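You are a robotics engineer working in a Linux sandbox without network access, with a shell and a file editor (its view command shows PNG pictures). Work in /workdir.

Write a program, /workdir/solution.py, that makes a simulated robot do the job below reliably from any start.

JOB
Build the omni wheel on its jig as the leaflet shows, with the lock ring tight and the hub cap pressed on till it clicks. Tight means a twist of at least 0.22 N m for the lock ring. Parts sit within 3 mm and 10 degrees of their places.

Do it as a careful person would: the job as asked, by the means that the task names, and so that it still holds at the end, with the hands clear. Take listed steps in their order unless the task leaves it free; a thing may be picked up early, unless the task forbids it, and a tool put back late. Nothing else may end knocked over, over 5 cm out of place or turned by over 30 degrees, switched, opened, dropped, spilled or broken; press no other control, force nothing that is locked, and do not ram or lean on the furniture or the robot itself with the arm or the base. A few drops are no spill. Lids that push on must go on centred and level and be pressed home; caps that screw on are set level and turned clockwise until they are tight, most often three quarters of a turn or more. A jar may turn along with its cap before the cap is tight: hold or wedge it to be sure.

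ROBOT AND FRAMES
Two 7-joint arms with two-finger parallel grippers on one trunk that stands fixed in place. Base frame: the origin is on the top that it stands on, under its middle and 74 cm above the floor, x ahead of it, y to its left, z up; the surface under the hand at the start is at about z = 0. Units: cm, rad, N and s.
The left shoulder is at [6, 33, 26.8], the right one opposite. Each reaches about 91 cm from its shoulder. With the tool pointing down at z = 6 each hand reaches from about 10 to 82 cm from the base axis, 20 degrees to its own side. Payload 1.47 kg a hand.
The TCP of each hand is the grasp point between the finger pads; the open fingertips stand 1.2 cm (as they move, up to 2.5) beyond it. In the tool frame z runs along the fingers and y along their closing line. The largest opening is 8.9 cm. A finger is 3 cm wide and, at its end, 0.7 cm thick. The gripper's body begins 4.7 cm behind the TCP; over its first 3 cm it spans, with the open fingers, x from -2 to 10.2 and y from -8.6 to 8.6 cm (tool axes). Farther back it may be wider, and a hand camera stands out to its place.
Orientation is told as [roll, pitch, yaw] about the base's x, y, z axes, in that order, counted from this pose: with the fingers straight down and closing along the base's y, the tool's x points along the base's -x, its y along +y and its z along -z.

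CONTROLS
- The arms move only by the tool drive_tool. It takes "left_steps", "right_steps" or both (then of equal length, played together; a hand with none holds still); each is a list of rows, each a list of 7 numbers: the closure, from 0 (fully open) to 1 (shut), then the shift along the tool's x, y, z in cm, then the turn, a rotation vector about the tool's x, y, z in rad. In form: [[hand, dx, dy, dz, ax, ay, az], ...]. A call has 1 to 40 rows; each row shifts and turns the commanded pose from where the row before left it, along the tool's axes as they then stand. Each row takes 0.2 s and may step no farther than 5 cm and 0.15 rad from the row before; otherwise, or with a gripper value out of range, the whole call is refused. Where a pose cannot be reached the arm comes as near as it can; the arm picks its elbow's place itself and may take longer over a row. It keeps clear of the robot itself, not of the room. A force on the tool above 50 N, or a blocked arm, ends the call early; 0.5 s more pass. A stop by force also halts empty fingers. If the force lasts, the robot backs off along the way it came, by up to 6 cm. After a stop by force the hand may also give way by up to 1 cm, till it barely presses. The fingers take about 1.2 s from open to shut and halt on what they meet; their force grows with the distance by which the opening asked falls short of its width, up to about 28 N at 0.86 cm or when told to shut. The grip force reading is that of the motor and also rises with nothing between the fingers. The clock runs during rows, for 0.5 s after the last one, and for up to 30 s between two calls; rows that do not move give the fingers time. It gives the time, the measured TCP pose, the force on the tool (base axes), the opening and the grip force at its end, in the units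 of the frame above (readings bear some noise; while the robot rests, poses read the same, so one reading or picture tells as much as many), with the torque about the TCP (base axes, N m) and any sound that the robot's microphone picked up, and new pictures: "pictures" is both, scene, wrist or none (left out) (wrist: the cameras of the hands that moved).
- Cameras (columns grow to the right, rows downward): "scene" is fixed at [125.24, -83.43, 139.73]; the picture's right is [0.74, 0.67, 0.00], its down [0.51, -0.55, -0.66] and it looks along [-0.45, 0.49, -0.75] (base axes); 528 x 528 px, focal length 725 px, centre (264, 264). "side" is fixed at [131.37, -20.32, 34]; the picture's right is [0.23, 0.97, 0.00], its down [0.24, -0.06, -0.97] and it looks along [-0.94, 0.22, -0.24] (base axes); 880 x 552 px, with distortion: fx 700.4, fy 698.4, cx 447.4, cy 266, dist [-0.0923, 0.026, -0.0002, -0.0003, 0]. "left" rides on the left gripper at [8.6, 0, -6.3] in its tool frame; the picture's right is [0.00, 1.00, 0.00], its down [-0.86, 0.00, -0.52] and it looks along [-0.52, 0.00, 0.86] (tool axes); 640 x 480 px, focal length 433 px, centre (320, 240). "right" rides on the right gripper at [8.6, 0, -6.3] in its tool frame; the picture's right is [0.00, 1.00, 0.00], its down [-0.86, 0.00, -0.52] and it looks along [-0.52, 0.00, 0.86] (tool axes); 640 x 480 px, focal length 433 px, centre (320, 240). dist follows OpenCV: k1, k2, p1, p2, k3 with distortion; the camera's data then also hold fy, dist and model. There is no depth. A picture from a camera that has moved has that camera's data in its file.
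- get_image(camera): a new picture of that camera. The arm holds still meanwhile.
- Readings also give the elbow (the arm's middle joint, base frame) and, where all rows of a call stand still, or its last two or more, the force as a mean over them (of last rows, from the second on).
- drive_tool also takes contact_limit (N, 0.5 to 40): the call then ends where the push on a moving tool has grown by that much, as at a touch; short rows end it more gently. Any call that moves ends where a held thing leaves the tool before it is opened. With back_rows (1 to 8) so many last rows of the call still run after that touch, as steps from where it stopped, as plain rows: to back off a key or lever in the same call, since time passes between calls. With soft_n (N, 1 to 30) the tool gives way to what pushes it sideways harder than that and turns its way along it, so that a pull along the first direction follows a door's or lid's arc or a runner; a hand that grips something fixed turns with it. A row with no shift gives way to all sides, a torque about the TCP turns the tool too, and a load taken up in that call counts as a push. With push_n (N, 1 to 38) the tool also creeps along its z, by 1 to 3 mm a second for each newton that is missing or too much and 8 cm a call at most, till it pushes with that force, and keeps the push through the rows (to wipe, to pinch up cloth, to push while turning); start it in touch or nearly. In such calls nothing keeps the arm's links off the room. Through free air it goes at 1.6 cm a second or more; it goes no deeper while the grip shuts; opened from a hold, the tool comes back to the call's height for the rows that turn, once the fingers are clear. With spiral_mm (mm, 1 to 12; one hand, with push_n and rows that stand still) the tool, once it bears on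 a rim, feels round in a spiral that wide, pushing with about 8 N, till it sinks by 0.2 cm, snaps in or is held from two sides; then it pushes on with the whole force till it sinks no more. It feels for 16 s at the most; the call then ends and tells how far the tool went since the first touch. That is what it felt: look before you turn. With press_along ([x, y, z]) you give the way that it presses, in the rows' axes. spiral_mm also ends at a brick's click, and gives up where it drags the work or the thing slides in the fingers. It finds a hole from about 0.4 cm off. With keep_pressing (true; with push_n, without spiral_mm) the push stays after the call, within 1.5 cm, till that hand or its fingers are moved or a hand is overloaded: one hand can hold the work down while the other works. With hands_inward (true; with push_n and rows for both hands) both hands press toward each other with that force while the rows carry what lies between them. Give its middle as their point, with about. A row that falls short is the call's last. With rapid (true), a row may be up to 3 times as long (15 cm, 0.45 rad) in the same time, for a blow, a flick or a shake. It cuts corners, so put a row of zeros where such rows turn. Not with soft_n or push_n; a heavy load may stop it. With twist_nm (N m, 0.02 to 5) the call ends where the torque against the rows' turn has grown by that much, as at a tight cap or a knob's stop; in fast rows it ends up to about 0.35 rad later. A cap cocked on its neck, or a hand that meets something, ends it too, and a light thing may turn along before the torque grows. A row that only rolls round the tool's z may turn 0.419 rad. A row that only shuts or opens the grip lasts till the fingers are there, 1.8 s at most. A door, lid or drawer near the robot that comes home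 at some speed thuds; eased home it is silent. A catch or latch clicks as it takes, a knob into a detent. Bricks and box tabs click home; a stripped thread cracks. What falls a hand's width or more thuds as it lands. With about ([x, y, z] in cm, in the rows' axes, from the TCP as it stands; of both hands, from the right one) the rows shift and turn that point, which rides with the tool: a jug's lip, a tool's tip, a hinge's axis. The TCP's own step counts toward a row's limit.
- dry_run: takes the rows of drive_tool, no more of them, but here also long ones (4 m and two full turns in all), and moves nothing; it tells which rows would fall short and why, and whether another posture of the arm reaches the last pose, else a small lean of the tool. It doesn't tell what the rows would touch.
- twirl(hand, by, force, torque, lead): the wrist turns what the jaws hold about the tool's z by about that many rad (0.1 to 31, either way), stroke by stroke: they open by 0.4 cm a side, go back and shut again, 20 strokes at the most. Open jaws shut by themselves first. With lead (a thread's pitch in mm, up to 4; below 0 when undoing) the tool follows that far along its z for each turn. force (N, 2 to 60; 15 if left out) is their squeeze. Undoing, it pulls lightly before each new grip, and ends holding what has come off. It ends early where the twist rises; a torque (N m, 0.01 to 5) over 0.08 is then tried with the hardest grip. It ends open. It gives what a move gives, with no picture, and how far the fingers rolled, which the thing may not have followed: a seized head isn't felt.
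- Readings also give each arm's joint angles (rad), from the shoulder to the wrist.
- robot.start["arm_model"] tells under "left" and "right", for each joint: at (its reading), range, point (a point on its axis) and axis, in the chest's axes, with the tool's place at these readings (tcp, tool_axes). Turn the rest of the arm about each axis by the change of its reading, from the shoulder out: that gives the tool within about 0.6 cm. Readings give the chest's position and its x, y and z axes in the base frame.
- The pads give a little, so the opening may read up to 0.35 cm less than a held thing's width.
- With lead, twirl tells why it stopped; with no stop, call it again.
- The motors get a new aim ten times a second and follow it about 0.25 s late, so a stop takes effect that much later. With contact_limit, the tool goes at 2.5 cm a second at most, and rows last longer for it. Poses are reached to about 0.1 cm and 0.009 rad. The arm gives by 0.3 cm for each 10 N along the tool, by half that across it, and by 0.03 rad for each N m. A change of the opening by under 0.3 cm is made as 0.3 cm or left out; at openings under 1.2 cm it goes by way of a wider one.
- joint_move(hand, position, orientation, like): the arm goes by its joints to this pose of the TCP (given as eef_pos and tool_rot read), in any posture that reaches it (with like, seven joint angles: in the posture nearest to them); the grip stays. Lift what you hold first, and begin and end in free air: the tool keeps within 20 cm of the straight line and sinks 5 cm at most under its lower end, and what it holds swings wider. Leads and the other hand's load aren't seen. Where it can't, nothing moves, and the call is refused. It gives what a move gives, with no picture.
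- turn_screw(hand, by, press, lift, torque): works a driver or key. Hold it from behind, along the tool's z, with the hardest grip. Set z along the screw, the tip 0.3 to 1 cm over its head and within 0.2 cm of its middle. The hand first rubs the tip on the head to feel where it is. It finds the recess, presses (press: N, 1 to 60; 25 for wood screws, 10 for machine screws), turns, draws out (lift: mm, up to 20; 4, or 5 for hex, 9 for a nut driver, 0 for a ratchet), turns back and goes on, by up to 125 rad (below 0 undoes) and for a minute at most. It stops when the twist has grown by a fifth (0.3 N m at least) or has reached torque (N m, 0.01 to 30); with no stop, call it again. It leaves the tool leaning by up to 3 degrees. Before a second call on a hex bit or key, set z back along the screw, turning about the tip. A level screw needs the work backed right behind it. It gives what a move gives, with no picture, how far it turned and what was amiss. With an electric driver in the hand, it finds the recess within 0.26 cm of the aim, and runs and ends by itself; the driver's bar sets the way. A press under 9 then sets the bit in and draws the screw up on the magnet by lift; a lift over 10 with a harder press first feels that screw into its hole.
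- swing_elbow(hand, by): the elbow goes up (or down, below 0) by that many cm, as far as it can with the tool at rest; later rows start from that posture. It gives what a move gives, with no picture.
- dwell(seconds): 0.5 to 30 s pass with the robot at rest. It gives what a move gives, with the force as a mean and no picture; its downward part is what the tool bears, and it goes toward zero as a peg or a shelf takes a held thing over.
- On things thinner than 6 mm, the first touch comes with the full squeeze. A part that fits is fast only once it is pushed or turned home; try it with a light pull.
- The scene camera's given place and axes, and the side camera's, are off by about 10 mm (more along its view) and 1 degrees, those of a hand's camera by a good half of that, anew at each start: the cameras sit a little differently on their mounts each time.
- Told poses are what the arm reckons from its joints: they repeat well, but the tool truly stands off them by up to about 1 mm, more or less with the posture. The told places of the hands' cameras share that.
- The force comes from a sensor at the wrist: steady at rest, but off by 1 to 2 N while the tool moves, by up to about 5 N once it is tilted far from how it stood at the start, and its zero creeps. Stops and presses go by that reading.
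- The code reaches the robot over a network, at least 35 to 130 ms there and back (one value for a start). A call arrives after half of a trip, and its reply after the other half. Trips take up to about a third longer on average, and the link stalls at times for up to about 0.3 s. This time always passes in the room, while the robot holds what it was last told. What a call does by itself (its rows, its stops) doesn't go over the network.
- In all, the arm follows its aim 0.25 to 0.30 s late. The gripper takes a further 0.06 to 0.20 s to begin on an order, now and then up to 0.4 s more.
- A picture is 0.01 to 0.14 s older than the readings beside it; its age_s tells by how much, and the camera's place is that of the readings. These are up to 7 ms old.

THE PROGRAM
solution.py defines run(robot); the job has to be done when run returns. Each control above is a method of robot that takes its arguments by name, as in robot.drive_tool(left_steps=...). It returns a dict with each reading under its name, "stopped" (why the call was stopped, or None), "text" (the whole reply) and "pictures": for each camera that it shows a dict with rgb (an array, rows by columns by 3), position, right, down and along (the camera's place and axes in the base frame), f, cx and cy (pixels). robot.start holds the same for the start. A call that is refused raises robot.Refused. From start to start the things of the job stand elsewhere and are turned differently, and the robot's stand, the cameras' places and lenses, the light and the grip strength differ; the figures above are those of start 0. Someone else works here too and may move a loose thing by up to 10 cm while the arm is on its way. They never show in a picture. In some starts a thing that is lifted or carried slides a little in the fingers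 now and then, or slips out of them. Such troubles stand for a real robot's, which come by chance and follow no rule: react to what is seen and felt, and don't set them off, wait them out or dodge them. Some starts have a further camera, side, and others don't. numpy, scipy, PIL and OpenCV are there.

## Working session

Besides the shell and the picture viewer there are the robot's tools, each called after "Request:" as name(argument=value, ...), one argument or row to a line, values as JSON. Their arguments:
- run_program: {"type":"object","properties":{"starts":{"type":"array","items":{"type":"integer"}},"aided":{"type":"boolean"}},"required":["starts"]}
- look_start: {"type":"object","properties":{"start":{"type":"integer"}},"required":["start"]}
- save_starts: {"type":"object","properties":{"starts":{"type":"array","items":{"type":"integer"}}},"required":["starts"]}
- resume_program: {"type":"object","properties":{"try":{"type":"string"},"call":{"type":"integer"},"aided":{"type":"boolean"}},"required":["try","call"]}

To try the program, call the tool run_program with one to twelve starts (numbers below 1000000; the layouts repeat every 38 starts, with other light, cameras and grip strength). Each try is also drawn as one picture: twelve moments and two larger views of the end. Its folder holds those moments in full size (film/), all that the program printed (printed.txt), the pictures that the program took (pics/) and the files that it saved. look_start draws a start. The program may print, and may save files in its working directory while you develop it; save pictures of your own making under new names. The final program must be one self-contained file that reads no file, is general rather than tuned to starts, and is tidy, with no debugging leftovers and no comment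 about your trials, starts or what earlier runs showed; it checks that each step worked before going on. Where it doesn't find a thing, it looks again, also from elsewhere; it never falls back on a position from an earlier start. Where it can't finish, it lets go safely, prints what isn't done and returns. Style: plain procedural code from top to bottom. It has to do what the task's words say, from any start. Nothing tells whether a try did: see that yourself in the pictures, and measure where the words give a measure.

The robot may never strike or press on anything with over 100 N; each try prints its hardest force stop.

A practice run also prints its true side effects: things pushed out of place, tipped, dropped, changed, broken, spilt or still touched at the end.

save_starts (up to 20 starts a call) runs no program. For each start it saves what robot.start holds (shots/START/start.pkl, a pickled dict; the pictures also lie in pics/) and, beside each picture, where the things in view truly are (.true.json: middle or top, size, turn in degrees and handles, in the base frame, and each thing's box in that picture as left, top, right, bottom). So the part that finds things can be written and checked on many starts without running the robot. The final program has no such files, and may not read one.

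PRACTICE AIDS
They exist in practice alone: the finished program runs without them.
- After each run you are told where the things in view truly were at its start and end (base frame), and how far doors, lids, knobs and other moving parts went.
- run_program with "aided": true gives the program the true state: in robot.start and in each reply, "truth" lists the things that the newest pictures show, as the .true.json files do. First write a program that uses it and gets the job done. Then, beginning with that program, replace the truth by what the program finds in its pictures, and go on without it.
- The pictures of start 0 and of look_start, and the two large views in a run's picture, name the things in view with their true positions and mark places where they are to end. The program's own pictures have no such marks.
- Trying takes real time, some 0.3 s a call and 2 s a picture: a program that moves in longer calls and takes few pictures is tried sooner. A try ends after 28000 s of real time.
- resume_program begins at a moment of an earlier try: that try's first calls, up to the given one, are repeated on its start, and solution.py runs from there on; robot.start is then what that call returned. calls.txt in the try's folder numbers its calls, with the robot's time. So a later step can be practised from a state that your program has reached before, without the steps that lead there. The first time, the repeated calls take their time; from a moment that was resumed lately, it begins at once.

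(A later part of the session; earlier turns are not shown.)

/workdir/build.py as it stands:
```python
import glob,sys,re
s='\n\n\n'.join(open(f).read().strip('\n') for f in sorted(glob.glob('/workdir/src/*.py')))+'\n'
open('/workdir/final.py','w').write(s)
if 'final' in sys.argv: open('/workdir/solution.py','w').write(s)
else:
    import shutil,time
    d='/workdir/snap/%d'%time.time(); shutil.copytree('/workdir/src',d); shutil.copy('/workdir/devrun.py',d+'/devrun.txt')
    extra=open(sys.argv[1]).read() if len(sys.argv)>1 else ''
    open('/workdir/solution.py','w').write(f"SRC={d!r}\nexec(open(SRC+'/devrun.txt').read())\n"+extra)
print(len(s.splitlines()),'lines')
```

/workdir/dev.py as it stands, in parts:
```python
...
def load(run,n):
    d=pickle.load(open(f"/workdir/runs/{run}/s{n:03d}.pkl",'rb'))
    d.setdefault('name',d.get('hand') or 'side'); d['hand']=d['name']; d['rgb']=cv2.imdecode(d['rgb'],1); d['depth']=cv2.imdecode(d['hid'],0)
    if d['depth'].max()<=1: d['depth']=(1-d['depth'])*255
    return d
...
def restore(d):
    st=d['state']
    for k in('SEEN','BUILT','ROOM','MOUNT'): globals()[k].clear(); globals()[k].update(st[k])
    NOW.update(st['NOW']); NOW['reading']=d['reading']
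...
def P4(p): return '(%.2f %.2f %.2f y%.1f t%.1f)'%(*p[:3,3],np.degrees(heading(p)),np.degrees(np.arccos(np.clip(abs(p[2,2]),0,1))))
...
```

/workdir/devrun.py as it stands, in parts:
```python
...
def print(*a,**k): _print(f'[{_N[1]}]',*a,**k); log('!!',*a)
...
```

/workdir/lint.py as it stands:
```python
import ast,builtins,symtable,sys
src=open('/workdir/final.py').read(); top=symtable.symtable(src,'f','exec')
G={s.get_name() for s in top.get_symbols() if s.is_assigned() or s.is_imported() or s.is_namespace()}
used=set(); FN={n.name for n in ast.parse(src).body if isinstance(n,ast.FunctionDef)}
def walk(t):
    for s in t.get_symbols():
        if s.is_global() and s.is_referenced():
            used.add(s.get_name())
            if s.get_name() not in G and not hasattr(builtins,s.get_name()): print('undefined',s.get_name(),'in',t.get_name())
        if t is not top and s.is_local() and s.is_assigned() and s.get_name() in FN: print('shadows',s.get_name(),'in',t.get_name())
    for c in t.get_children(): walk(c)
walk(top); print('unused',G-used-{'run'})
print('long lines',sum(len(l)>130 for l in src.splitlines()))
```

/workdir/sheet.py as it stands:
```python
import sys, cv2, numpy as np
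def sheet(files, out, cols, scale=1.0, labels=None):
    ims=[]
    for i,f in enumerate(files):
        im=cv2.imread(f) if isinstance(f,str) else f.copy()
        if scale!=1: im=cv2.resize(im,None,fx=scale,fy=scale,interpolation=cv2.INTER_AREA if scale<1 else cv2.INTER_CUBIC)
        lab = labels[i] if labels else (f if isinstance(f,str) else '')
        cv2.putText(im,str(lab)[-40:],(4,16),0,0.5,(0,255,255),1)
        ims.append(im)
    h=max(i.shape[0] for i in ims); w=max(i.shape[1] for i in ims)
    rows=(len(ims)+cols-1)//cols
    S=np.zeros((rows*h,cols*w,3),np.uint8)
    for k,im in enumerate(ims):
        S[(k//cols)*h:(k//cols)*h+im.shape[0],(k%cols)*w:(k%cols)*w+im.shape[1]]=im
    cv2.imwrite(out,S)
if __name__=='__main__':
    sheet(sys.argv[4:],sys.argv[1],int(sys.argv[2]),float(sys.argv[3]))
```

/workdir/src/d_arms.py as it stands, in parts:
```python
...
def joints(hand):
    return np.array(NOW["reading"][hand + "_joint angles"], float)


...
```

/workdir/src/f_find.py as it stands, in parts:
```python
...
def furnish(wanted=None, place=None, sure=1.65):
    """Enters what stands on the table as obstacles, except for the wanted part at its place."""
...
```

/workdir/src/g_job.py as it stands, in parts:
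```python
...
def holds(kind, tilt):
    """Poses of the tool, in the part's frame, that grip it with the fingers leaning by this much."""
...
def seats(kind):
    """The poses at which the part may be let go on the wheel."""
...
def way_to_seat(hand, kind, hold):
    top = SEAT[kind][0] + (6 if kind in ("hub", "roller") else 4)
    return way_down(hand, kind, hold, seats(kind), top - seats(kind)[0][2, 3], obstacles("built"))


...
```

View /tmp/o.png

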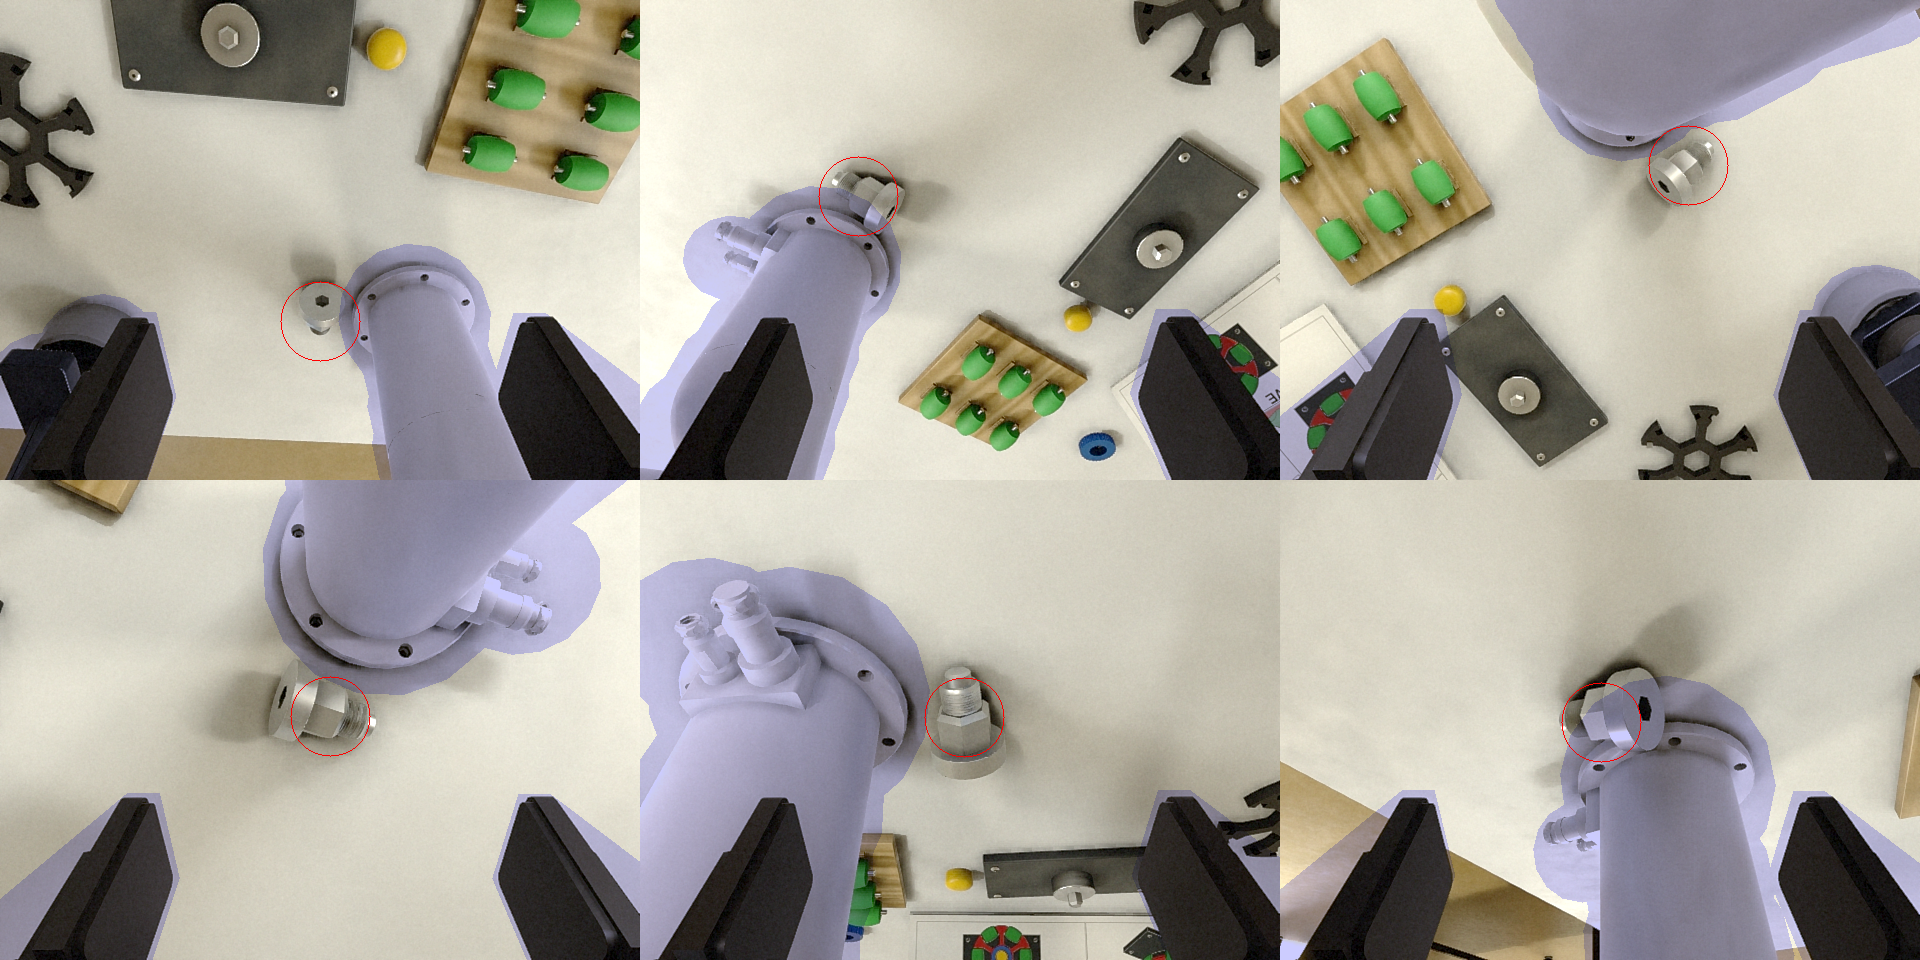

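```bash
cd /workdir; python3 build.py; python3 lint.py | head -30
```

```text
1762 lines
shadows places in hunt
shadows count in beads
shadows tool in solve
shadows order in posture
shadows count in rows_to
unused {'beads'}
long lines 14
```

Request:
run_program(
  starts=[0,7,8,10,15,17,21,22,26,27,30,37],
  aided=true,
)

```text
start 0: the program ran to its end; ended at 689 s after 468 calls; force stops 0; side effects: none; picture: runs/027_start0/film.png
truly, at the start (base frame, cm): wheel hub middle [41.3, -13.4, 2.8], turned 65.0 degrees; grooved plate middle [24.0, -11.8, 0.5], turned -27.0 degrees; cover plate middle [18.3, 11.4, 0.7], turned -5.0 degrees; roller middle [66.2, 2.9, 2.4], turned -87.0 degrees; roller middle [74.2, 3.2, 2.4], turned 93.0 degrees; roller middle [65.9, 7.9, 2.4], turned -87.0 degrees; roller middle [73.9, 8.2, 2.4], turned 93.0 degrees; roller middle [65.7, 12.9, 2.4], turned -87.0 degrees; roller middle [73.7, 13.3, 2.4], turned -87.0 degrees; lock ring middle [32.8, 3.6, 0.6], turned 109.0 degrees; hub cap middle [71.5, -20.3, 0.8], turned -43.0 degrees; wheel leaflet middle [59.8, 34.2, 13.3], turned 0.0 degrees; roller board middle [69.9, 8.0, 0.7], turned 3.0 degrees
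truly, at the end (base frame, cm): wheel hub middle [50.0, 6.5, 5.3], turned 56.0 degrees; grooved plate middle [50.0, 6.5, 4.2], turned -64.0 degrees; cover plate middle [50.0, 6.5, 5.3], turned -64.0 degrees; roller middle [53.0, 10.8, 4.3], turned 55.0 degrees; roller middle [52.3, 1.9, 4.3], turned -64.0 degrees; roller middle [44.9, 7.0, 4.3], turned 176.0 degrees; roller middle [55.2, 6.1, 4.3], turned 175.0 degrees; roller middle [47.8, 11.2, 4.3], turned 116.0 degrees; roller middle [47.1, 2.2, 4.3], turned 56.0 degrees; lock ring middle [50.0, 6.5, 6.5], turned 68.0 degrees; hub cap middle [50.0, 6.5, 8.2], turned -14.0 degrees; wheel leaflet middle [59.8, 34.2, 13.3], turned 0.0 degrees; roller board middle [69.9, 8.0, 0.7], turned 3.0 degrees
[468] The wheel is built.

start 7: the program ran to its end; ended at 905 s after 580 calls; force stops 0; side effects: none; picture: runs/027_start7/film.png
truly, at the start (base frame, cm): wheel hub middle [28.2, -14.7, 2.8], turned 44.0 degrees; grooved plate middle [36.8, 10.7, 0.5], turned -68.0 degrees; cover plate middle [55.3, 27.6, 0.7], turned -130.0 degrees; roller middle [29.8, -29.2, 2.4], turned 159.0 degrees; roller middle [26.8, -36.6, 2.4], turned -21.0 degrees; roller middle [34.4, -31.0, 2.4], turned 159.0 degrees; roller middle [31.4, -38.5, 2.4], turned -21.0 degrees; roller middle [39.1, -32.9, 2.4], turned 159.0 degrees; roller middle [36.2, -40.3, 2.4], turned 159.0 degrees; lock ring middle [50.0, -24.4, 0.6], turned 150.0 degrees; hub cap middle [38.0, -18.5, 0.8], turned 60.0 degrees; wheel leaflet middle [68.8, -5.7, 13.3], turned -85.0 degrees; roller board middle [32.9, -34.8, 0.7], turned -111.0 degrees
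truly, at the end (base frame, cm): wheel hub middle [41.5, -5.0, 5.3], turned 85.0 degrees; grooved plate middle [41.5, -5.0, 4.2], turned -95.0 degrees; cover plate middle [41.5, -5.0, 5.3], turned -155.0 degrees; roller middle [37.2, -2.0, 4.3], turned -35.0 degrees; roller middle [42.0, 0.1, 4.3], turned 85.0 degrees; roller middle [41.0, -10.2, 4.3], turned -95.0 degrees; roller middle [36.7, -7.2, 4.3], turned 25.0 degrees; roller middle [45.7, -8.1, 4.3], turned 145.0 degrees; roller middle [46.2, -2.9, 4.3], turned 25.0 degrees; lock ring middle [41.5, -5.0, 6.5], turned 154.0 degrees; hub cap middle [41.5, -5.0, 8.2], turned 30.0 degrees; wheel leaflet middle [68.8, -5.7, 13.3], turned -85.0 degrees; roller board middle [33.0, -34.8, 0.7], turned -111.0 degrees
[346] cover plate: it slipped out of the fingers
[396] cover plate: it slipped out of the fingers
[580] The wheel is built.

start 8: the program ran to its end; ended at 852 s after 529 calls; force stops 0; side effects: none; picture: runs/027_start8/film.png
truly, at the start (base frame, cm): wheel hub middle [73.9, 3.5, 2.8], turned 101.0 degrees; grooved plate middle [53.8, 15.7, 0.5], turned 68.0 degrees; cover plate middle [86.2, -6.5, 0.7], turned -156.0 degrees; roller middle [28.9, -5.5, 2.4], turned 128.0 degrees; roller middle [22.5, -10.4, 2.4], turned -52.0 degrees; roller middle [32.0, -9.4, 2.4], turned 128.0 degrees; roller middle [25.6, -14.3, 2.4], turned -52.0 degrees; roller middle [35.0, -13.4, 2.4], turned 128.0 degrees; roller middle [28.8, -18.3, 2.4], turned 128.0 degrees; lock ring middle [27.5, 15.6, 0.6], turned -124.0 degrees; hub cap middle [71.7, -6.3, 0.8], turned -167.0 degrees; wheel leaflet middle [55.6, -35.8, 13.3], turned -180.0 degrees; roller board middle [28.8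, -11.9, 0.7], turned -142.0 degrees
truly, at the end (base frame, cm): wheel hub middle [60.0, -6.5, 5.3], turned 115.0 degrees; grooved plate middle [60.0, -6.5, 4.2], turned 54.0 degrees; cover plate middle [60.0, -6.5, 5.3], turned -66.0 degrees; roller middle [62.1, -11.2, 4.3], turned -66.0 degrees; roller middle [65.1, -7.0, 4.3], turned -6.0 degrees; roller middle [57.0, -10.7, 4.3], turned -126.0 degrees; roller middle [63.0, -2.3, 4.3], turned 54.0 degrees; roller middle [54.7, -6.0, 4.3], turned -6.0 degrees; roller middle [57.9, -1.8, 4.3], turned -65.0 degrees; lock ring middle [60.0, -6.5, 6.5], turned 171.0 degrees; hub cap middle [60.0, -6.5, 8.2], turned -167.0 degrees; wheel leaflet middle [55.6, -35.8, 13.3], turned -180.0 degrees; roller board middle [28.6, -11.7, 0.7], turned -142.0 degrees
[48] hub: it slipped out of the fingers
[529] The wheel is built.

start 10: the program ran to its end; ended at 1479 s after 840 calls; force stops 0; side effects: none; picture: runs/027_start10/film.png
truly, at the start (base frame, cm): wheel hub middle [10.4, -10.3, 2.8], turned 113.0 degrees; grooved plate middle [15.3, 6.7, 0.5], turned -4.0 degrees; cover plate middle [40.4, 2.5, 0.7], turned 3.0 degrees; roller middle [20.6, -43.0, 2.4], turned -180.0 degrees; roller middle [20.6, -51.0, 2.4], turned 0.0 degrees; roller middle [25.6, -43.0, 2.4], turned -180.0 degrees; roller middle [25.6, -51.0, 2.4], turned 0.0 degrees; roller middle [30.6, -43.0, 2.4], turned -180.0 degrees; roller middle [30.7, -51.0, 2.4], turned -180.0 degrees; lock ring middle [32.8, -33.4, 0.6], turned 67.0 degrees; hub cap middle [10.5, -52.7, 0.8], turned 21.0 degrees; wheel leaflet middle [49.2, -30.2, 13.3], turned -92.0 degrees; roller board middle [25.6, -47.0, 0.7], turned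 -90.0 degrees
truly, at the end (base frame, cm): wheel hub middle [21.5, -25.0, 5.3], turned 150.0 degrees; grooved plate middle [21.4, -25.0, 4.2], turned 31.0 degrees; cover plate middle [40.4, 2.5, 0.7], turned 3.0 degrees; roller middle [21.4, -30.2, 4.3], turned -90.0 degrees; roller middle [16.9, -22.5, 4.3], turned -30.0 degrees; roller middle [21.3, -19.8, 4.3], turned -89.0 degrees; roller middle [25.9, -22.3, 4.3], turned 31.0 degrees; roller middle [31.5, -43.1, 2.3], turned -2.0 degrees; roller middle [25.9, -27.6, 4.3], turned -29.0 degrees; lock ring middle [32.8, -33.4, 0.6], turned 67.0 degrees; hub cap middle [10.5, -52.7, 0.8], turned 21.0 degrees; roller board middle [26.4, -47.1, 0.7], turned -91.0 degrees; wheel leaflet middle [49.2, -30.2, 13.3], turned -92.0 degrees
[346] roller: there is no free spot for it
[367] roller: there is no free spot for it
[388] roller: there is no free spot for it
[409] roller: there is no free spot for it
[430] roller: there is no free spot for it
[451] roller: there is no free spot for it
[472] roller: there is no free spot for it
[493] roller: there is no free spot for it
[514] roller: there is no free spot for it
[535] roller: there is no free spot for it
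[556] roller: there is no free spot for it
[577] roller: there is no free spot for it
[600] roller: there is no free spot for it
[621] roller: there is no free spot for it
[642] roller: there is no free spot for it
[663] roller: there is no free spot for it
[684] roller: there is no free spot for it
[705] roller: there is no free spot for it
[726] roller: there is no free spot for it
[747] roller: there is no free spot for it
[768] roller: there is no free spot for it
[789] roller: there is no free spot for it
[810] roller: there is no free spot for it
[831] roller: there is no free spot for it
[837] Stopped: the roller could not be put on.
[838] Not put on: roller, cover plate, lock ring, hub cap.

start 15: the program ran to its end; ended at 744 s after 486 calls; force stops 0; side effects: none; picture: runs/027_start15/film.png
truly, at the start (base frame, cm): wheel hub middle [21.0, -24.7, 2.8], turned 103.0 degrees; grooved plate middle [33.0, 7.3, 0.5], turned 29.0 degrees; cover plate middle [18.0, -11.8, 0.7], turned 101.0 degrees; roller middle [25.8, -40.9, 2.4], turned -173.0 degrees; roller middle [26.6, -48.9, 2.4], turned 7.0 degrees; roller middle [30.7, -40.3, 2.4], turned -173.0 degrees; roller middle [31.6, -48.3, 2.4], turned 7.0 degrees; roller middle [35.7, -39.8, 2.4], turned -173.0 degrees; roller middle [36.6, -47.7, 2.4], turned -173.0 degrees; lock ring middle [21.7, -58.3, 0.6], turned 99.0 degrees; hub cap middle [30.3, -60.7, 0.8], turned 16.0 degrees; wheel leaflet middle [54.1, -37.5, 13.3], turned -95.0 degrees
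truly, at the end (base frame, cm): wheel hub middle [31.5, -25.0, 5.3], turned 145.0 degrees; grooved plate middle [31.5, -25.0, 4.1], turned 24.0 degrees; cover plate middle [31.5, -25.0, 5.3], turned 84.0 degrees; roller middle [36.2, -23.0, 4.3], turned -156.0 degrees; roller middle [32.1, -19.9, 4.3], turned 84.0 degrees; roller middle [35.8, -28.1, 4.3], turned 144.0 degrees; roller middle [27.4, -21.9, 4.3], turned -36.0 degrees; roller middle [31.0, -30.2, 4.3], turned -96.0 degrees; roller middle [26.7, -27.2, 4.3], turned -156.0 degrees; lock ring middle [31.5, -25.0, 6.5], turned 146.0 degrees; hub cap middle [31.5, -25.0, 8.2], turned 87.0 degrees; wheel leaflet middle [54.1, -37.5, 13.3], turned -95.0 degrees; roller board middle [31.2, -44.3, 0.7], turned -83.0 degrees
[486] The wheel is built.

start 17: the program ran to its end; ended at 845 s after 541 calls; force stops 0; side effects: none; picture: runs/027_start17/film.png
truly, at the start (base frame, cm): wheel hub middle [37.1, -25.2, 2.8], turned 31.0 degrees; grooved plate middle [19.3, -2.7, 0.5], turned -59.0 degrees; cover plate middle [26.4, 23.8, 0.7], turned 90.0 degrees; roller middle [56.1, -35.3, 2.4], turned -100.0 degrees; roller middle [63.9, -36.8, 2.4], turned 80.0 degrees; roller middle [56.9, -30.3, 2.4], turned -100.0 degrees; roller middle [64.8, -31.8, 2.4], turned 80.0 degrees; roller middle [57.8, -25.4, 2.4], turned -100.0 degrees; roller middle [65.7, -26.8, 2.4], turned -100.0 degrees; lock ring middle [35.7, -39.9, 0.6], turned 103.0 degrees; hub cap middle [55.4, -13.6, 0.8], turned -175.0 degrees; roller board middle [60.9, -31.1, 0.7], turned -10.0 degrees; wheel leaflet middle [64.8, 6.7, 13.3], turned -41.0 degrees
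truly, at the end (base frame, cm): wheel hub middle [39.9, -9.6, 5.3], turned 10.0 degrees; grooved plate middle [39.9, -9.6, 4.1], turned -50.0 degrees; cover plate middle [40.0, -9.6, 5.3], turned 9.0 degrees; roller middle [41.8, -4.7, 4.3], turned 69.0 degrees; roller middle [43.3, -13.5, 4.3], turned -50.0 degrees; roller middle [38.1, -14.4, 4.3], turned -110.0 degrees; roller middle [45.0, -8.8, 4.3], turned 10.0 degrees; roller middle [36.6, -5.5, 4.3], turned -51.0 degrees; roller middle [34.9, -10.4, 4.3], turned -171.0 degrees; lock ring middle [39.9, -9.6, 6.5], turned 119.0 degrees; hub cap middle [39.9, -9.6, 8.2], turned -2.0 degrees; wheel leaflet middle [64.8, 6.7, 13.3], turned -41.0 degrees; roller board middle [60.9, -31.2, 0.7], turned -10.0 degrees
[470] hub cap: it slipped out of the fingers
[541] The wheel is built.

start 21: the program ran to its end; ended at 965 s after 625 calls; force stops 0; side effects: none; picture: runs/027_start21/film.png
truly, at the start (base frame, cm): wheel hub middle [37.1, -18.2, 2.8], turned 17.0 degrees; grooved plate middle [25.5, 18.1, 0.5], turned -163.0 degrees; cover plate middle [44.5, 7.0, 0.7], turned 98.0 degrees; roller middle [29.2, -41.6, 2.4], turned 161.0 degrees; roller middle [26.5, -49.2, 2.4], turned -19.0 degrees; roller middle [33.9, -43.3, 2.4], turned 161.0 degrees; roller middle [31.3, -50.8, 2.4], turned -19.0 degrees; roller middle [38.7, -44.9, 2.4], turned 161.0 degrees; roller middle [36.1, -52.5, 2.4], turned 161.0 degrees; lock ring middle [11.0, -17.4, 0.6], turned -161.0 degrees; hub cap middle [34.6, -31.5, 0.8], turned 44.0 degrees; wheel leaflet middle [57.0, -24.9, 13.3], turned -91.0 degrees
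truly, at the end (base frame, cm): wheel hub middle [26.5, -20.0, 5.3], turned 25.0 degrees; grooved plate middle [26.5, -20.0, 4.2], turned 144.0 degrees; cover plate middle [26.5, -20.0, 5.3], turned 85.0 degrees; roller middle [30.7, -23.0, 4.3], turned -36.0 degrees; roller middle [31.3, -17.9, 4.3], turned 24.0 degrees; roller middle [26.0, -25.2, 4.3], turned -96.0 degrees; roller middle [21.7, -22.2, 4.3], turned 24.0 degrees; roller middle [27.0, -14.9, 4.3], turned 85.0 degrees; roller middle [22.2, -17.0, 4.3], turned -36.0 degrees; lock ring middle [26.5, -20.0, 6.5], turned -164.0 degrees; hub cap middle [26.5, -20.0, 8.2], turned 43.0 degrees; wheel leaflet middle [57.0, -24.9, 13.3], turned -91.0 degrees; roller board middle [32.6, -47.0, 0.7], turned -109.0 degrees
[67] hub: it slipped out of the fingers
[294] roller: it has been moved
[470] lock ring: it slipped out of the fingers
[623] The wheel is built.

start 22: the program ran to its end; ended at 386 s after 256 calls; force stops 0; side effects: none; picture: runs/027_start22/film.png
truly, at the start (base frame, cm): wheel hub middle [15.7, -22.5, 2.8], turned 40.0 degrees; grooved plate middle [22.4, 3.0, 0.5], turned -41.0 degrees; cover plate middle [27.3, 24.9, 0.7], turned 105.0 degrees; roller middle [24.6, -35.2, 2.4], turned 173.0 degrees; roller middle [23.6, -43.1, 2.4], turned -7.0 degrees; roller middle [29.6, -35.8, 2.4], turned 173.0 degrees; roller middle [28.6, -43.7, 2.4], turned -7.0 degrees; roller middle [34.6, -36.4, 2.4], turned 173.0 degrees; roller middle [33.6, -44.3, 2.4], turned 173.0 degrees; lock ring middle [46.9, -42.5, 0.6], turned -171.0 degrees; hub cap middle [31.4, -26.1, 0.8], turned 34.0 degrees; wheel leaflet middle [53.5, -13.4, 13.3], turned -97.0 degrees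; roller board middle [29.1, -39.8, 0.7], turned -97.0 degrees
truly, at the end (base frame, cm): wheel hub middle [31.5, -15.0, 5.3], turned 89.0 degrees; grooved plate middle [31.6, -15.1, 5.8], turned -30.0 degrees; cover plate middle [27.3, 24.9, 0.7], turned 105.0 degrees; roller middle [24.6, -35.2, 2.4], turned 173.0 degrees; roller middle [23.6, -43.1, 2.4], turned -7.0 degrees; roller middle [29.6, -35.8, 2.4], turned 173.0 degrees; roller middle [28.6, -43.7, 2.4], turned -7.0 degrees; roller middle [34.6, -36.4, 2.4], turned 173.0 degrees; roller middle [33.6, -44.3, 2.4], turned 173.0 degrees; lock ring middle [46.9, -42.5, 0.6], turned -171.0 degrees; hub cap middle [31.4, -26.1, 0.8], turned 34.0 degrees; roller board middle [29.1, -39.8, 0.7], turned -97.0 degrees
[100] grooved plate: it slipped out of the fingers
[123] grooved plate: it is not to be seen there
[134] grooved plate: it is not to be seen there
[256] Stopped: the grooved plate could not be put on.
[256] Not put on: grooved plate, roller, cover plate, lock ring, hub cap.

start 26: the program ran to its end; ended at 829 s after 531 calls; force stops 0; side effects: none; picture: runs/027_start26/film.png
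truly, at the start (base frame, cm): wheel hub middle [17.3, -3.3, 2.8], turned 77.0 degrees; grooved plate middle [14.6, 12.1, 0.5], turned 83.0 degrees; cover plate middle [38.9, -0.6, 0.7], turned 174.0 degrees; roller middle [10.5, -48.3, 2.4], turned -154.0 degrees; roller middle [13.9, -55.6, 2.4], turned 26.0 degrees; roller middle [15.0, -46.1, 2.4], turned -154.0 degrees; roller middle [18.4, -53.4, 2.4], turned 26.0 degrees; roller middle [19.5, -44.0, 2.4], turned -154.0 degrees; roller middle [23.0, -51.1, 2.4], turned -154.0 degrees; lock ring middle [2.4, -13.2, 0.6], turned 131.0 degrees; hub cap middle [25.7, -7.7, 0.8], turned -118.0 degrees; roller board middle [16.7, -49.8, 0.7], turned -64.0 degrees; wheel leaflet middle [47.4, -37.3, 13.3], turned -89.0 degrees
truly, at the end (base frame, cm): wheel hub middle [21.5, -20.0, 5.3], turned 26.0 degrees; grooved plate middle [21.5, -20.0, 4.1], turned 85.0 degrees; cover plate middle [21.5, -20.0, 5.3], turned 85.0 degrees; roller middle [17.2, -17.0, 4.3], turned -35.0 degrees; roller middle [21.9, -14.8, 4.3], turned -94.0 degrees; roller middle [25.7, -22.9, 4.3], turned -36.0 degrees; roller middle [21.0, -25.2, 4.3], turned -94.0 degrees; roller middle [16.8, -22.2, 4.3], turned 24.0 degrees; roller middle [26.1, -17.8, 4.3], turned -155.0 degrees; lock ring middle [21.5, -20.0, 6.5], turned 138.0 degrees; hub cap middle [21.5, -20.0, 8.2], turned -133.0 degrees; wheel leaflet middle [47.4, -37.3, 13.3], turned -89.0 degrees; roller board middle [16.8, -49.7, 0.7], turned -64.0 degrees
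[531] The wheel is built.

start 27: the program ran to its end; ended at 843 s after 554 calls; force stops 0; side effects: none; picture: runs/027_start27/film.png
truly, at the start (base frame, cm): wheel hub middle [40.6, -14.0, 2.8], turned -104.0 degrees; grooved plate middle [17.5, -3.8, 0.5], turned 178.0 degrees; cover plate middle [35.6, 5.3, 0.7], turned -115.0 degrees; roller middle [30.1, -46.0, 2.4], turned -150.0 degrees; roller middle [34.0, -53.0, 2.4], turned 30.0 degrees; roller middle [34.4, -43.5, 2.4], turned -150.0 degrees; roller middle [38.3, -50.5, 2.4], turned 30.0 degrees; roller middle [38.8, -41.1, 2.4], turned -150.0 degrees; roller middle [42.8, -48.0, 2.4], turned -150.0 degrees; lock ring middle [14.8, -42.2, 0.6], turned 120.0 degrees; hub cap middle [45.6, -26.8, 0.8], turned -134.0 degrees; wheel leaflet middle [59.6, -29.2, 13.3], turned -88.0 degrees; roller board middle [36.4, -47.0, 0.7], turned -60.0 degrees
truly, at the end (base frame, cm): wheel hub middle [31.5, -25.0, 5.3], turned -95.0 degrees; grooved plate middle [31.5, -25.0, 4.2], turned -156.0 degrees; cover plate middle [31.5, -25.0, 5.3], turned -156.0 degrees; roller middle [27.3, -22.0, 4.3], turned -36.0 degrees; roller middle [32.0, -19.9, 4.3], turned -96.0 degrees; roller middle [26.8, -27.1, 4.3], turned 25.0 degrees; roller middle [35.7, -28.1, 4.3], turned -36.0 degrees; roller middle [31.0, -30.2, 4.3], turned -96.0 degrees; roller middle [36.2, -22.9, 4.3], turned 24.0 degrees; lock ring middle [31.5, -25.0, 6.5], turned -95.0 degrees; hub cap middle [31.5, -25.0, 8.2], turned -136.0 degrees; wheel leaflet middle [59.6, -29.2, 13.3], turned -88.0 degrees; roller board middle [36.2, -47.2, 0.7], turned -60.0 degrees
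[340] cover plate: it slipped out of the fingers
[554] The wheel is built.

start 30: the program ran to its end; ended at 743 s after 483 calls; force stops 0; side effects: none; picture: runs/027_start30/film.png
truly, at the start (base frame, cm): wheel hub middle [28.1, -13.9, 2.8], turned -103.0 degrees; grooved plate middle [22.3, 19.0, 0.5], turned -50.0 degrees; cover plate middle [53.7, 30.1, 0.7], turned -27.0 degrees; roller middle [27.8, -24.2, 2.4], turned 158.0 degrees; roller middle [24.6, -31.6, 2.4], turned -22.0 degrees; roller middle [32.4, -26.1, 2.4], turned 158.0 degrees; roller middle [29.3, -33.5, 2.4], turned -22.0 degrees; roller middle [37.0, -28.0, 2.4], turned 158.0 degrees; roller middle [34.0, -35.4, 2.4], turned 158.0 degrees; lock ring middle [27.5, -2.5, 0.6], turned 146.0 degrees; hub cap middle [53.0, -18.8, 0.8], turned -24.0 degrees; wheel leaflet middle [69.6, -11.3, 13.3], turned -92.0 degrees; roller board middle [30.8, -29.8, 0.7], turned -112.0 degrees
truly, at the end (base frame, cm): wheel hub middle [41.5, -5.0, 5.3], turned -95.0 degrees; grooved plate middle [41.5, -4.9, 4.2], turned -95.0 degrees; cover plate middle [41.5, -5.0, 5.3], turned -95.0 degrees; roller middle [45.8, -8.0, 4.3], turned 145.0 degrees; roller middle [37.2, -2.0, 4.3], turned 145.0 degrees; roller middle [46.2, -2.8, 4.3], turned 25.0 degrees; roller middle [42.0, 0.2, 4.3], turned -95.0 degrees; roller middle [41.1, -10.2, 4.3], turned 86.0 degrees; roller middle [36.8, -7.2, 4.3], turned 25.0 degrees; lock ring middle [41.5, -5.0, 6.5], turned 137.0 degrees; hub cap middle [41.5, -5.0, 8.2], turned -26.0 degrees; wheel leaflet middle [69.6, -11.3, 13.3], turned -92.0 degrees; roller board middle [30.9, -29.8, 0.7], turned -113.0 degrees
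[483] The wheel is built.

start 37: the program ran to its end; ended at 733 s after 475 calls; force stops 0; side effects: none; picture: runs/027_start37/film.png
truly, at the start (base frame, cm): wheel hub middle [48.4, -18.6, 2.8], turned 144.0 degrees; grooved plate middle [26.9, 11.4, 0.5], turned -65.0 degrees; cover plate middle [53.3, 13.2, 0.7], turned 13.0 degrees; roller middle [37.7, -35.9, 2.4], turned 150.0 degrees; roller middle [33.6, -42.8, 2.4], turned -30.0 degrees; roller middle [42.0, -38.5, 2.4], turned 150.0 degrees; roller middle [37.9, -45.3, 2.4], turned -30.0 degrees; roller middle [46.3, -41.0, 2.4], turned 150.0 degrees; roller middle [42.3, -47.9, 2.4], turned 150.0 degrees; lock ring middle [21.3, -20.0, 0.6], turned -98.0 degrees; hub cap middle [25.9, -12.3, 0.8], turned -133.0 degrees; roller board middle [40.0, -41.9, 0.7], turned -120.0 degrees; wheel leaflet middle [65.4, -28.2, 13.3], turned -93.0 degrees
truly, at the end (base frame, cm): wheel hub middle [36.5, -20.0, 5.3], turned 146.0 degrees; grooved plate middle [36.5, -20.0, 4.2], turned -94.0 degrees; cover plate middle [36.5, -20.0, 5.3], turned -35.0 degrees; roller middle [36.1, -25.2, 4.3], turned -94.0 degrees; roller middle [32.2, -17.0, 4.3], turned -34.0 degrees; roller middle [36.9, -14.8, 4.3], turned 86.0 degrees; roller middle [40.8, -22.9, 4.3], turned -34.0 degrees; roller middle [31.7, -22.3, 4.3], turned 26.0 degrees; roller middle [41.2, -17.8, 4.3], turned 26.0 degrees; lock ring middle [36.5, -20.0, 6.5], turned -110.0 degrees; hub cap middle [36.5, -20.0, 8.2], turned -134.0 degrees; roller board middle [40.0, -41.9, 0.7], turned -120.0 degrees; wheel leaflet middle [65.4, -28.2, 13.3], turned -93.0 degrees
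[475] The wheel is built.
```

```bash
cd /workdir; sed -n '/slipped/,$p' runs/027_start22/log.txt | cut -c1-220 | head -50; grep "plan_grip\|!!\|let_go" runs/027_start10/log.txt | cut -c1-200 | sed -n 1,50p
```

```text
[100 t=180 r=262] !! grooved plate: it slipped out of the fingers
[111 t=196 r=273]   fit judge grooved plate [22, 23, 24] (31.59 -14.94 4.61 y87.8 t8.0) 0.19   err -0.01 0.16 2.01 yaw -2 tilt 19 
[111 t=196 r=273] judge grooved plate False None
[123 t=209 r=292] hunt grooved plate 0.14 mid [ 31.66 -14.97   5.56] tilt 18 truth [([31.6, -15.1, 5.8], 19)]
[123 t=209 r=292] !! grooved plate: it is not to be seen there
[134 t=226 r=311] hunt grooved plate 0.10 mid [ 31.69 -14.91   5.42] tilt 20 truth [([31.6, -15.1, 5.8], 19)]
[134 t=226 r=311] !! grooved plate: it is not to be seen there
[256 t=386 r=526] !! Stopped: the grooved plate could not be put on.
[256 t=386 r=526] !! Not put on: grooved plate, roller, cover plate, lock ring, hub cap.
[256 t=386 r=526] end
[50 t=124 r=254] plan_grip hub (12.36 -12.11 0.00 y0.0 t0.0) left lean -0.00 direct True q [ 1.43  0.28  0.    2.3  -0.    0.56 -1.19]
[60 t=147 r=270] plan_grip hub (10.42 -10.41 0.00 y-7.2 t0.0) left lean -0.00 direct True q [ 1.47  0.23 -0.    2.37  0.    0.54 -0.23]
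[83 t=180 r=297] let_go (21.54 -25.06 2.54 y29.9 t0.1) up 1.00 tool (21.47 -24.93 12.55 y-60.7 t0.1)
[98 t=201 r=313] plan_grip grooved plate (15.45 6.39 0.00 y0.0 t0.0) left lean -0.00 direct True q [ 1.23 -0.11 -0.    2.91 -0.    0.34 -2.44]
[103 t=237 r=375] plan_grip grooved plate (15.27 6.65 0.00 y55.8 t0.0) left lean -0.00 direct True q [ 1.23 -0.12  0.    2.92  0.    0.34 -0.41]
[125 t=271 r=406] let_go (21.54 -25.08 3.74 y89.5 t0.3) up 1.00 tool (21.46 -25.04 11.79 y-60.6 t0.3)
[143 t=298 r=430] plan_grip roller (31.61 -50.26 2.35 y0.0 t0.0) right lean -0.00 direct True q [-0.59 -0.14  0.    2.82 -0.    0.46  2.55]
[150 t=313 r=443] plan_grip roller (25.51 -51.02 2.47 y-89.4 t0.0) right lean 0.00 direct True q [-0.75 -0.29 -0.    2.97 -0.    0.47  0.81]
[172 t=343 r=468] let_go (26.05 -22.46 5.03 y-60.3 t0.2) up 1.00 tool (26.03 -22.47 13.13 y-59.4 t0.3)
[182 t=356 r=480] plan_grip roller (24.55 -42.98 2.35 y0.0 t0.0) right lean -0.30 direct True q [-0.4  -0.29 -0.    2.91 -0.16  0.81 -0.27]
[187 t=364 r=488] plan_grip roller (20.69 -43.04 2.33 y-89.3 t0.0) right lean -0.30 direct True q [-0.81 -0.5   0.02  3.07  0.3   0.81  0.53]
[209 t=394 r=518] let_go (21.50 -30.28 4.98 y-0.2 t0.1) up 1.00 tool (21.36 -30.27 13.53 y1.7 t17.2)
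[219 t=409 r=530] plan_grip roller (20.46 -51.21 2.35 y0.0 t0.0) right lean -0.10 direct True q [-0.88 -0.39  0.03  3.02 -0.12  0.58 -0.75]
[224 t=416 r=537] plan_grip roller (25.60 -43.02 2.25 y-89.6 t0.0) right lean -0.10 direct True q [-0.52 -0.45 -0.01  3.07  0.15  0.58  0.91]
[246 t=446 r=564] let_go (21.46 -19.78 4.97 y0.1 t0.2) up 1.00 tool (21.33 -19.83 13.33 y1.4 t5.6)
[256 t=460 r=576] plan_grip roller (20.68 -50.96 2.35 y0.0 t0.0) right lean -0.30 direct True q [-0.8  -0.26  0.06  2.89 -0.27  0.75 -0.52]
[261 t=468 r=584] plan_grip roller (20.75 -51.02 2.38 y-89.6 t0.0) right lean -0.30 direct True q [-0.96 -0.23 -0.04  2.86  0.21  0.78  0.39]
[284 t=498 r=612] let_go (16.89 -22.39 5.01 y59.7 t0.2) up 1.00 tool (16.76 -22.51 13.56 y59.0 t16.9)
[294 t=513 r=625] plan_grip roller (30.98 -50.96 2.35 y0.0 t0.0) right lean 0.10 direct True q [-0.57 -0.1  -0.03  2.75 -0.11  0.57  2.64]
[299 t=520 r=631] plan_grip roller (30.67 -50.98 2.23 y-89.5 t0.0) right lean -0.10 direct True q [-0.6  -0.11 -0.06  2.78  0.14  0.54  0.78]
[321 t=550 r=659] let_go (26.10 -27.59 5.03 y60.4 t0.1) up 1.00 tool (25.90 -27.70 13.23 y60.0 t5.6)
[331 t=564 r=671] plan_grip roller (30.67 -42.96 2.35 y0.0 t0.0) right lean -0.00 direct False q [-0.38 -0.29  0.    2.96  0.    0.46  2.76]
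[335 t=570 r=677] plan_grip roller (30.56 -42.96 2.36 y-89.6 t0.0) right lean 0.00 direct False q [-0.39 -0.29 -0.    2.97 -0.    0.46  1.18]
[346 t=586 r=693] !! roller: there is no free spot for it
[352 t=603 r=713] let_go (30.58 -43.12 2.35 y-88.3 t0.0) up 1.00 tool (30.61 -43.11 13.61 y-89.6 t0.1)
[352 t=603 r=714] plan_grip roller (30.58 -43.12 2.35 y-88.3 t0.0) right lean 0.00 direct False q [-0.39 -0.29 -0.    2.97 -0.    0.46  1.15]
[356 t=607 r=719] plan_grip roller (30.66 -43.00 2.24 y-89.9 t0.0) right lean 0.00 direct False q [-0.39 -0.28 -0.    2.96 -0.    0.46  1.18]
[367 t=621 r=734] !! roller: there is no free spot for it
[373 t=638 r=753] let_go (30.68 -43.15 2.37 y-88.9 t0.0) up 1.00 tool (30.61 -43.08 13.53 y-90.1 t0.1)
[373 t=638 r=753] plan_grip roller (30.68 -43.15 2.37 y-88.9 t0.0) right lean 0.00 direct False q [-0.39 -0.28  0.    2.96  0.    0.46  1.16]
[377 t=642 r=757] plan_grip roller (30.75 -43.07 2.25 y89.9 t0.0) right lean -0.00 direct False q [-0.39 -0.28  0.    2.96  0.    0.46  1.19]
[388 t=656 r=772] !! roller: there is no free spot for it
[394 t=673 r=792] let_go (30.74 -43.16 2.37 y91.6 t0.0) up 1.00 tool (30.76 -43.15 13.56 y-90.1 t0.2)
[394 t=673 r=793] plan_grip roller (30.74 -43.16 2.37 y91.6 t0.0) right lean 0.00 direct False q [-0.39 -0.28 -0.    2.96 -0.    0.46 -1.99]
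[398 t=680 r=800] plan_grip roller (30.84 -43.06 2.20 y-90.6 t0.0) right lean -0.00 direct False q [-0.38 -0.27 -0.    2.96 -0.    0.45 -1.95]
[409 t=694 r=815] !! roller: there is no free spot for it
[415 t=711 r=834] let_go (30.96 -42.93 2.43 y-89.4 t0.0) up 1.00 tool (30.82 -42.89 13.66 y89.4 t0.3)
[415 t=711 r=834] plan_grip roller (30.96 -42.93 2.43 y-89.4 t0.0) right lean -0.00 direct False q [-0.38 -0.28 -0.    2.96 -0.    0.47 -1.96]
[419 t=715 r=839] plan_grip roller (30.78 -43.03 2.22 y89.2 t0.0) right lean 0.00 direct False q [-0.38 -0.27 -0.    2.96 -0.    0.46 -1.94]
[430 t=728 r=853] !! roller: there is no free spot for it
[436 t=745 r=871] let_go (30.89 -42.92 2.32 y90.0 t0.0) up 1.00 tool (30.73 -42.92 13.52 y89.2 t0.1)
[436 t=745 r=872] plan_grip roller (30.89 -42.92 2.32 y90.0 t0.0) right lean 0.10 direct False q [-0.4  -0.26 -0.02  2.92  0.17  0.52 -2.14]
[440 t=749 r=877] plan_grip roller (30.79 -43.05 2.23 y-91.1 t0.0) right lean -0.00 direct False q [-0.39 -0.27  0.    2.96  0.    0.46 -1.94]
[451 t=763 r=894] !! roller: there is no free spot for it
[457 t=781 r=915] let_go (30.88 -42.94 2.36 y-89.5 t0.0) up 1.00 tool (30.75 -42.93 13.55 y89.3 t0.2)
[457 t=781 r=916] plan_grip roller (30.88 -42.94 2.36 y-89.5 t0.0) right lean -0.00 direct False q [-0.38 -0.28  0.    2.96  0.    0.46 -1.96]
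[461 t=785 r=921] plan_grip roller (30.74 -43.06 2.20 y-91.0 t0.0) right lean -0.00 direct False q [-0.39 -0.27  0.    2.96  0.    0.45 -1.94]
[472 t=798 r=937] !! roller: there is no free spot for it
[478 t=814 r=957] let_go (30.79 -42.96 2.38 y-89.4 t0.0) up 1.00 tool (30.68 -42.94 13.50 y89.2 t0.1)
[478 t=814 r=957] plan_grip roller (30.79 -42.96 2.38 y-89.4 t0.0) right lean -0.10 direct False q [-0.4  -0.31  0.06  2.99 -0.18  0.43 -1.76]
```

```bash
cd /workdir; grep "\[33[15] \|\[34[0-6] " runs/027_start10/log.txt | cut -c1-160; ls runs | grep "start10$"; cat > /tmp/c6.py <<'E'
import sys,time,re; sys.path.insert(0,'/workdir')
exec(open('/workdir/dev.py').read())
n=int(sys.argv[1])
d=load('027_start10',n); restore(d); furnish()
print([P4(s) for s in seats('roller')], joints('left'), joints('right'))
for h in HANDS:
    for tilt in (0,.1,-.1,.2,-.2,.3,-.3,.4,-.4,.5,-.5):
        print(h,tilt,[ (round(w[0],2), None if w[1] is None else w[1][-1]) for w in [way_to_seat(h,'roller',holds('roller',tilt)[0])]])
print(ROOM['wall'],ROOM['leaflet'][-1])
E
```

```text
[331 t=564 r=670]   fit remeasure grooved plate [64, 65, 66] (21.51 -25.09 3.70 y90.3 t0.0) 0.29   err 0.11 -0.09 0.00 yaw -1 
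[331 t=564 r=670]   fit remeasure grooved plate [64, 65, 66] (21.51 -25.08 3.70 y90.3 t0.0) 0.28   err 0.11 -0.08 0.00 yaw -1 
[331 t=564 r=670]   fit remeasure grooved plate [64, 65, 66] (21.51 -25.08 3.70 y90.3 t0.0) 0.28   err 0.11 -0.08 0.00 yaw -1 
[331 t=564 r=670]   fit remeasure grooved plate [64, 65, 66] (21.43 -25.14 3.70 y96.6 t0.0) 0.14   err 0.03 -0.14 0.00 yaw 6 
[331 t=564 r=670]   fit remeasure grooved plate [64, 65, 66] (21.46 -25.13 3.70 y85.3 t0.0) 0.14   err 0.06 -0.13 0.00 yaw -6 
[331 t=564 r=670]   fit judge roller [64, 65, 66] (21.33 -19.82 4.21 y-179.9 t1.9) 0.93   err 0.03 -0.02 -0.09 yaw -1 
[331 t=564 r=670] judge ('roller', 0) True [ 0.15 -0.06 -0.09  0.    0.03 -0.  ]
[331 t=564 r=670]   fit judge roller [64, 65, 66] (16.92 -22.58 4.18 y-119.3 t1.1) 0.88   err 0.02 -0.08 -0.12 yaw 1 
[331 t=564 r=670] judge ('roller', 1) True [ 0.11 -0.03 -0.12  0.   -0.02  0.01]
[331 t=564 r=670]   fit judge roller [64, 65, 66] (17.02 -27.71 4.30 y-59.7 t0.0) 0.00   err -4.38 2.49 0.00 yaw 30 
[331 t=564 r=670] judge ('roller', 2) False None
[331 t=564 r=670]   fit judge roller [64, 65, 66] (21.42 -30.27 4.17 y0.6 t2.1) 0.87   err 0.02 -0.07 -0.13 yaw 1 
[331 t=564 r=670] judge ('roller', 3) True [-0.11  0.01 -0.13  0.   -0.04  0.01]
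[331 t=564 r=670]   fit judge roller [64, 65, 66] (25.90 -27.62 4.21 y60.9 t1.0) 0.91   err -0.00 -0.02 -0.09 yaw -0 
[331 t=564 r=670] judge ('roller', 4) True [-0.02  0.13 -0.09 -0.    0.02  0.01]
[331 t=564 r=670]   fit judge roller [64, 65, 66] (25.88 -22.37 4.19 y120.8 t0.8) 0.84   err -0.02 -0.07 -0.11 yaw -0 
[331 t=564 r=670] judge ('roller', 5) True [ 0.14  0.06 -0.11 -0.    0.01  0.01]
[331 t=564 r=670] mount =========== roller done
[331 t=564 r=671] plan_grip roller (30.67 -42.96 2.35 y0.0 t0.0) right lean -0.00 direct False q [-0.38 -0.29  0.    2.96  0.    0.46  2.76]
[335 t=570 r=676] fit_round roller [67] (30.56 -42.96 2.36 y-89.6 t0.0) 0.83 mid [ 30.56 -42.96   2.36] tilt 0 truth [([30.6, -43.0, 2.4], 90)] [-90.0]
[335 t=570 r=677] plan_grip roller (30.56 -42.96 2.36 y-89.6 t0.0) right lean 0.00 direct False q [-0.39 -0.29 -0.    2.97 -0.    0.46  1.18]
[340 t=578 r=682] fit_round roller [67, 68] (30.61 -43.02 2.24 y-89.6 t0.0) 0.87 mid [ 30.61 -43.02   2.24] tilt 0 truth [([30.6, -43.0, 2.4], 90)] [-90.0]
[340 t=578 r=682]   fit take roller [68] (30.62 -43.10 2.35 y-89.5 t0.0) 0.96   err 0.02 -0.10 -0.05 yaw 0 
[345 t=584 r=688]   fit take roller [69] (30.59 -43.11 2.35 y-88.3 t0.0) 0.59   err -0.01 -0.11 -0.05 yaw 2 
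[345 t=584 r=688] seen_in_hand 0.88 ()
[346 t=586 r=693] !! roller: there is no free spot for it
019_start10
027_start10
```

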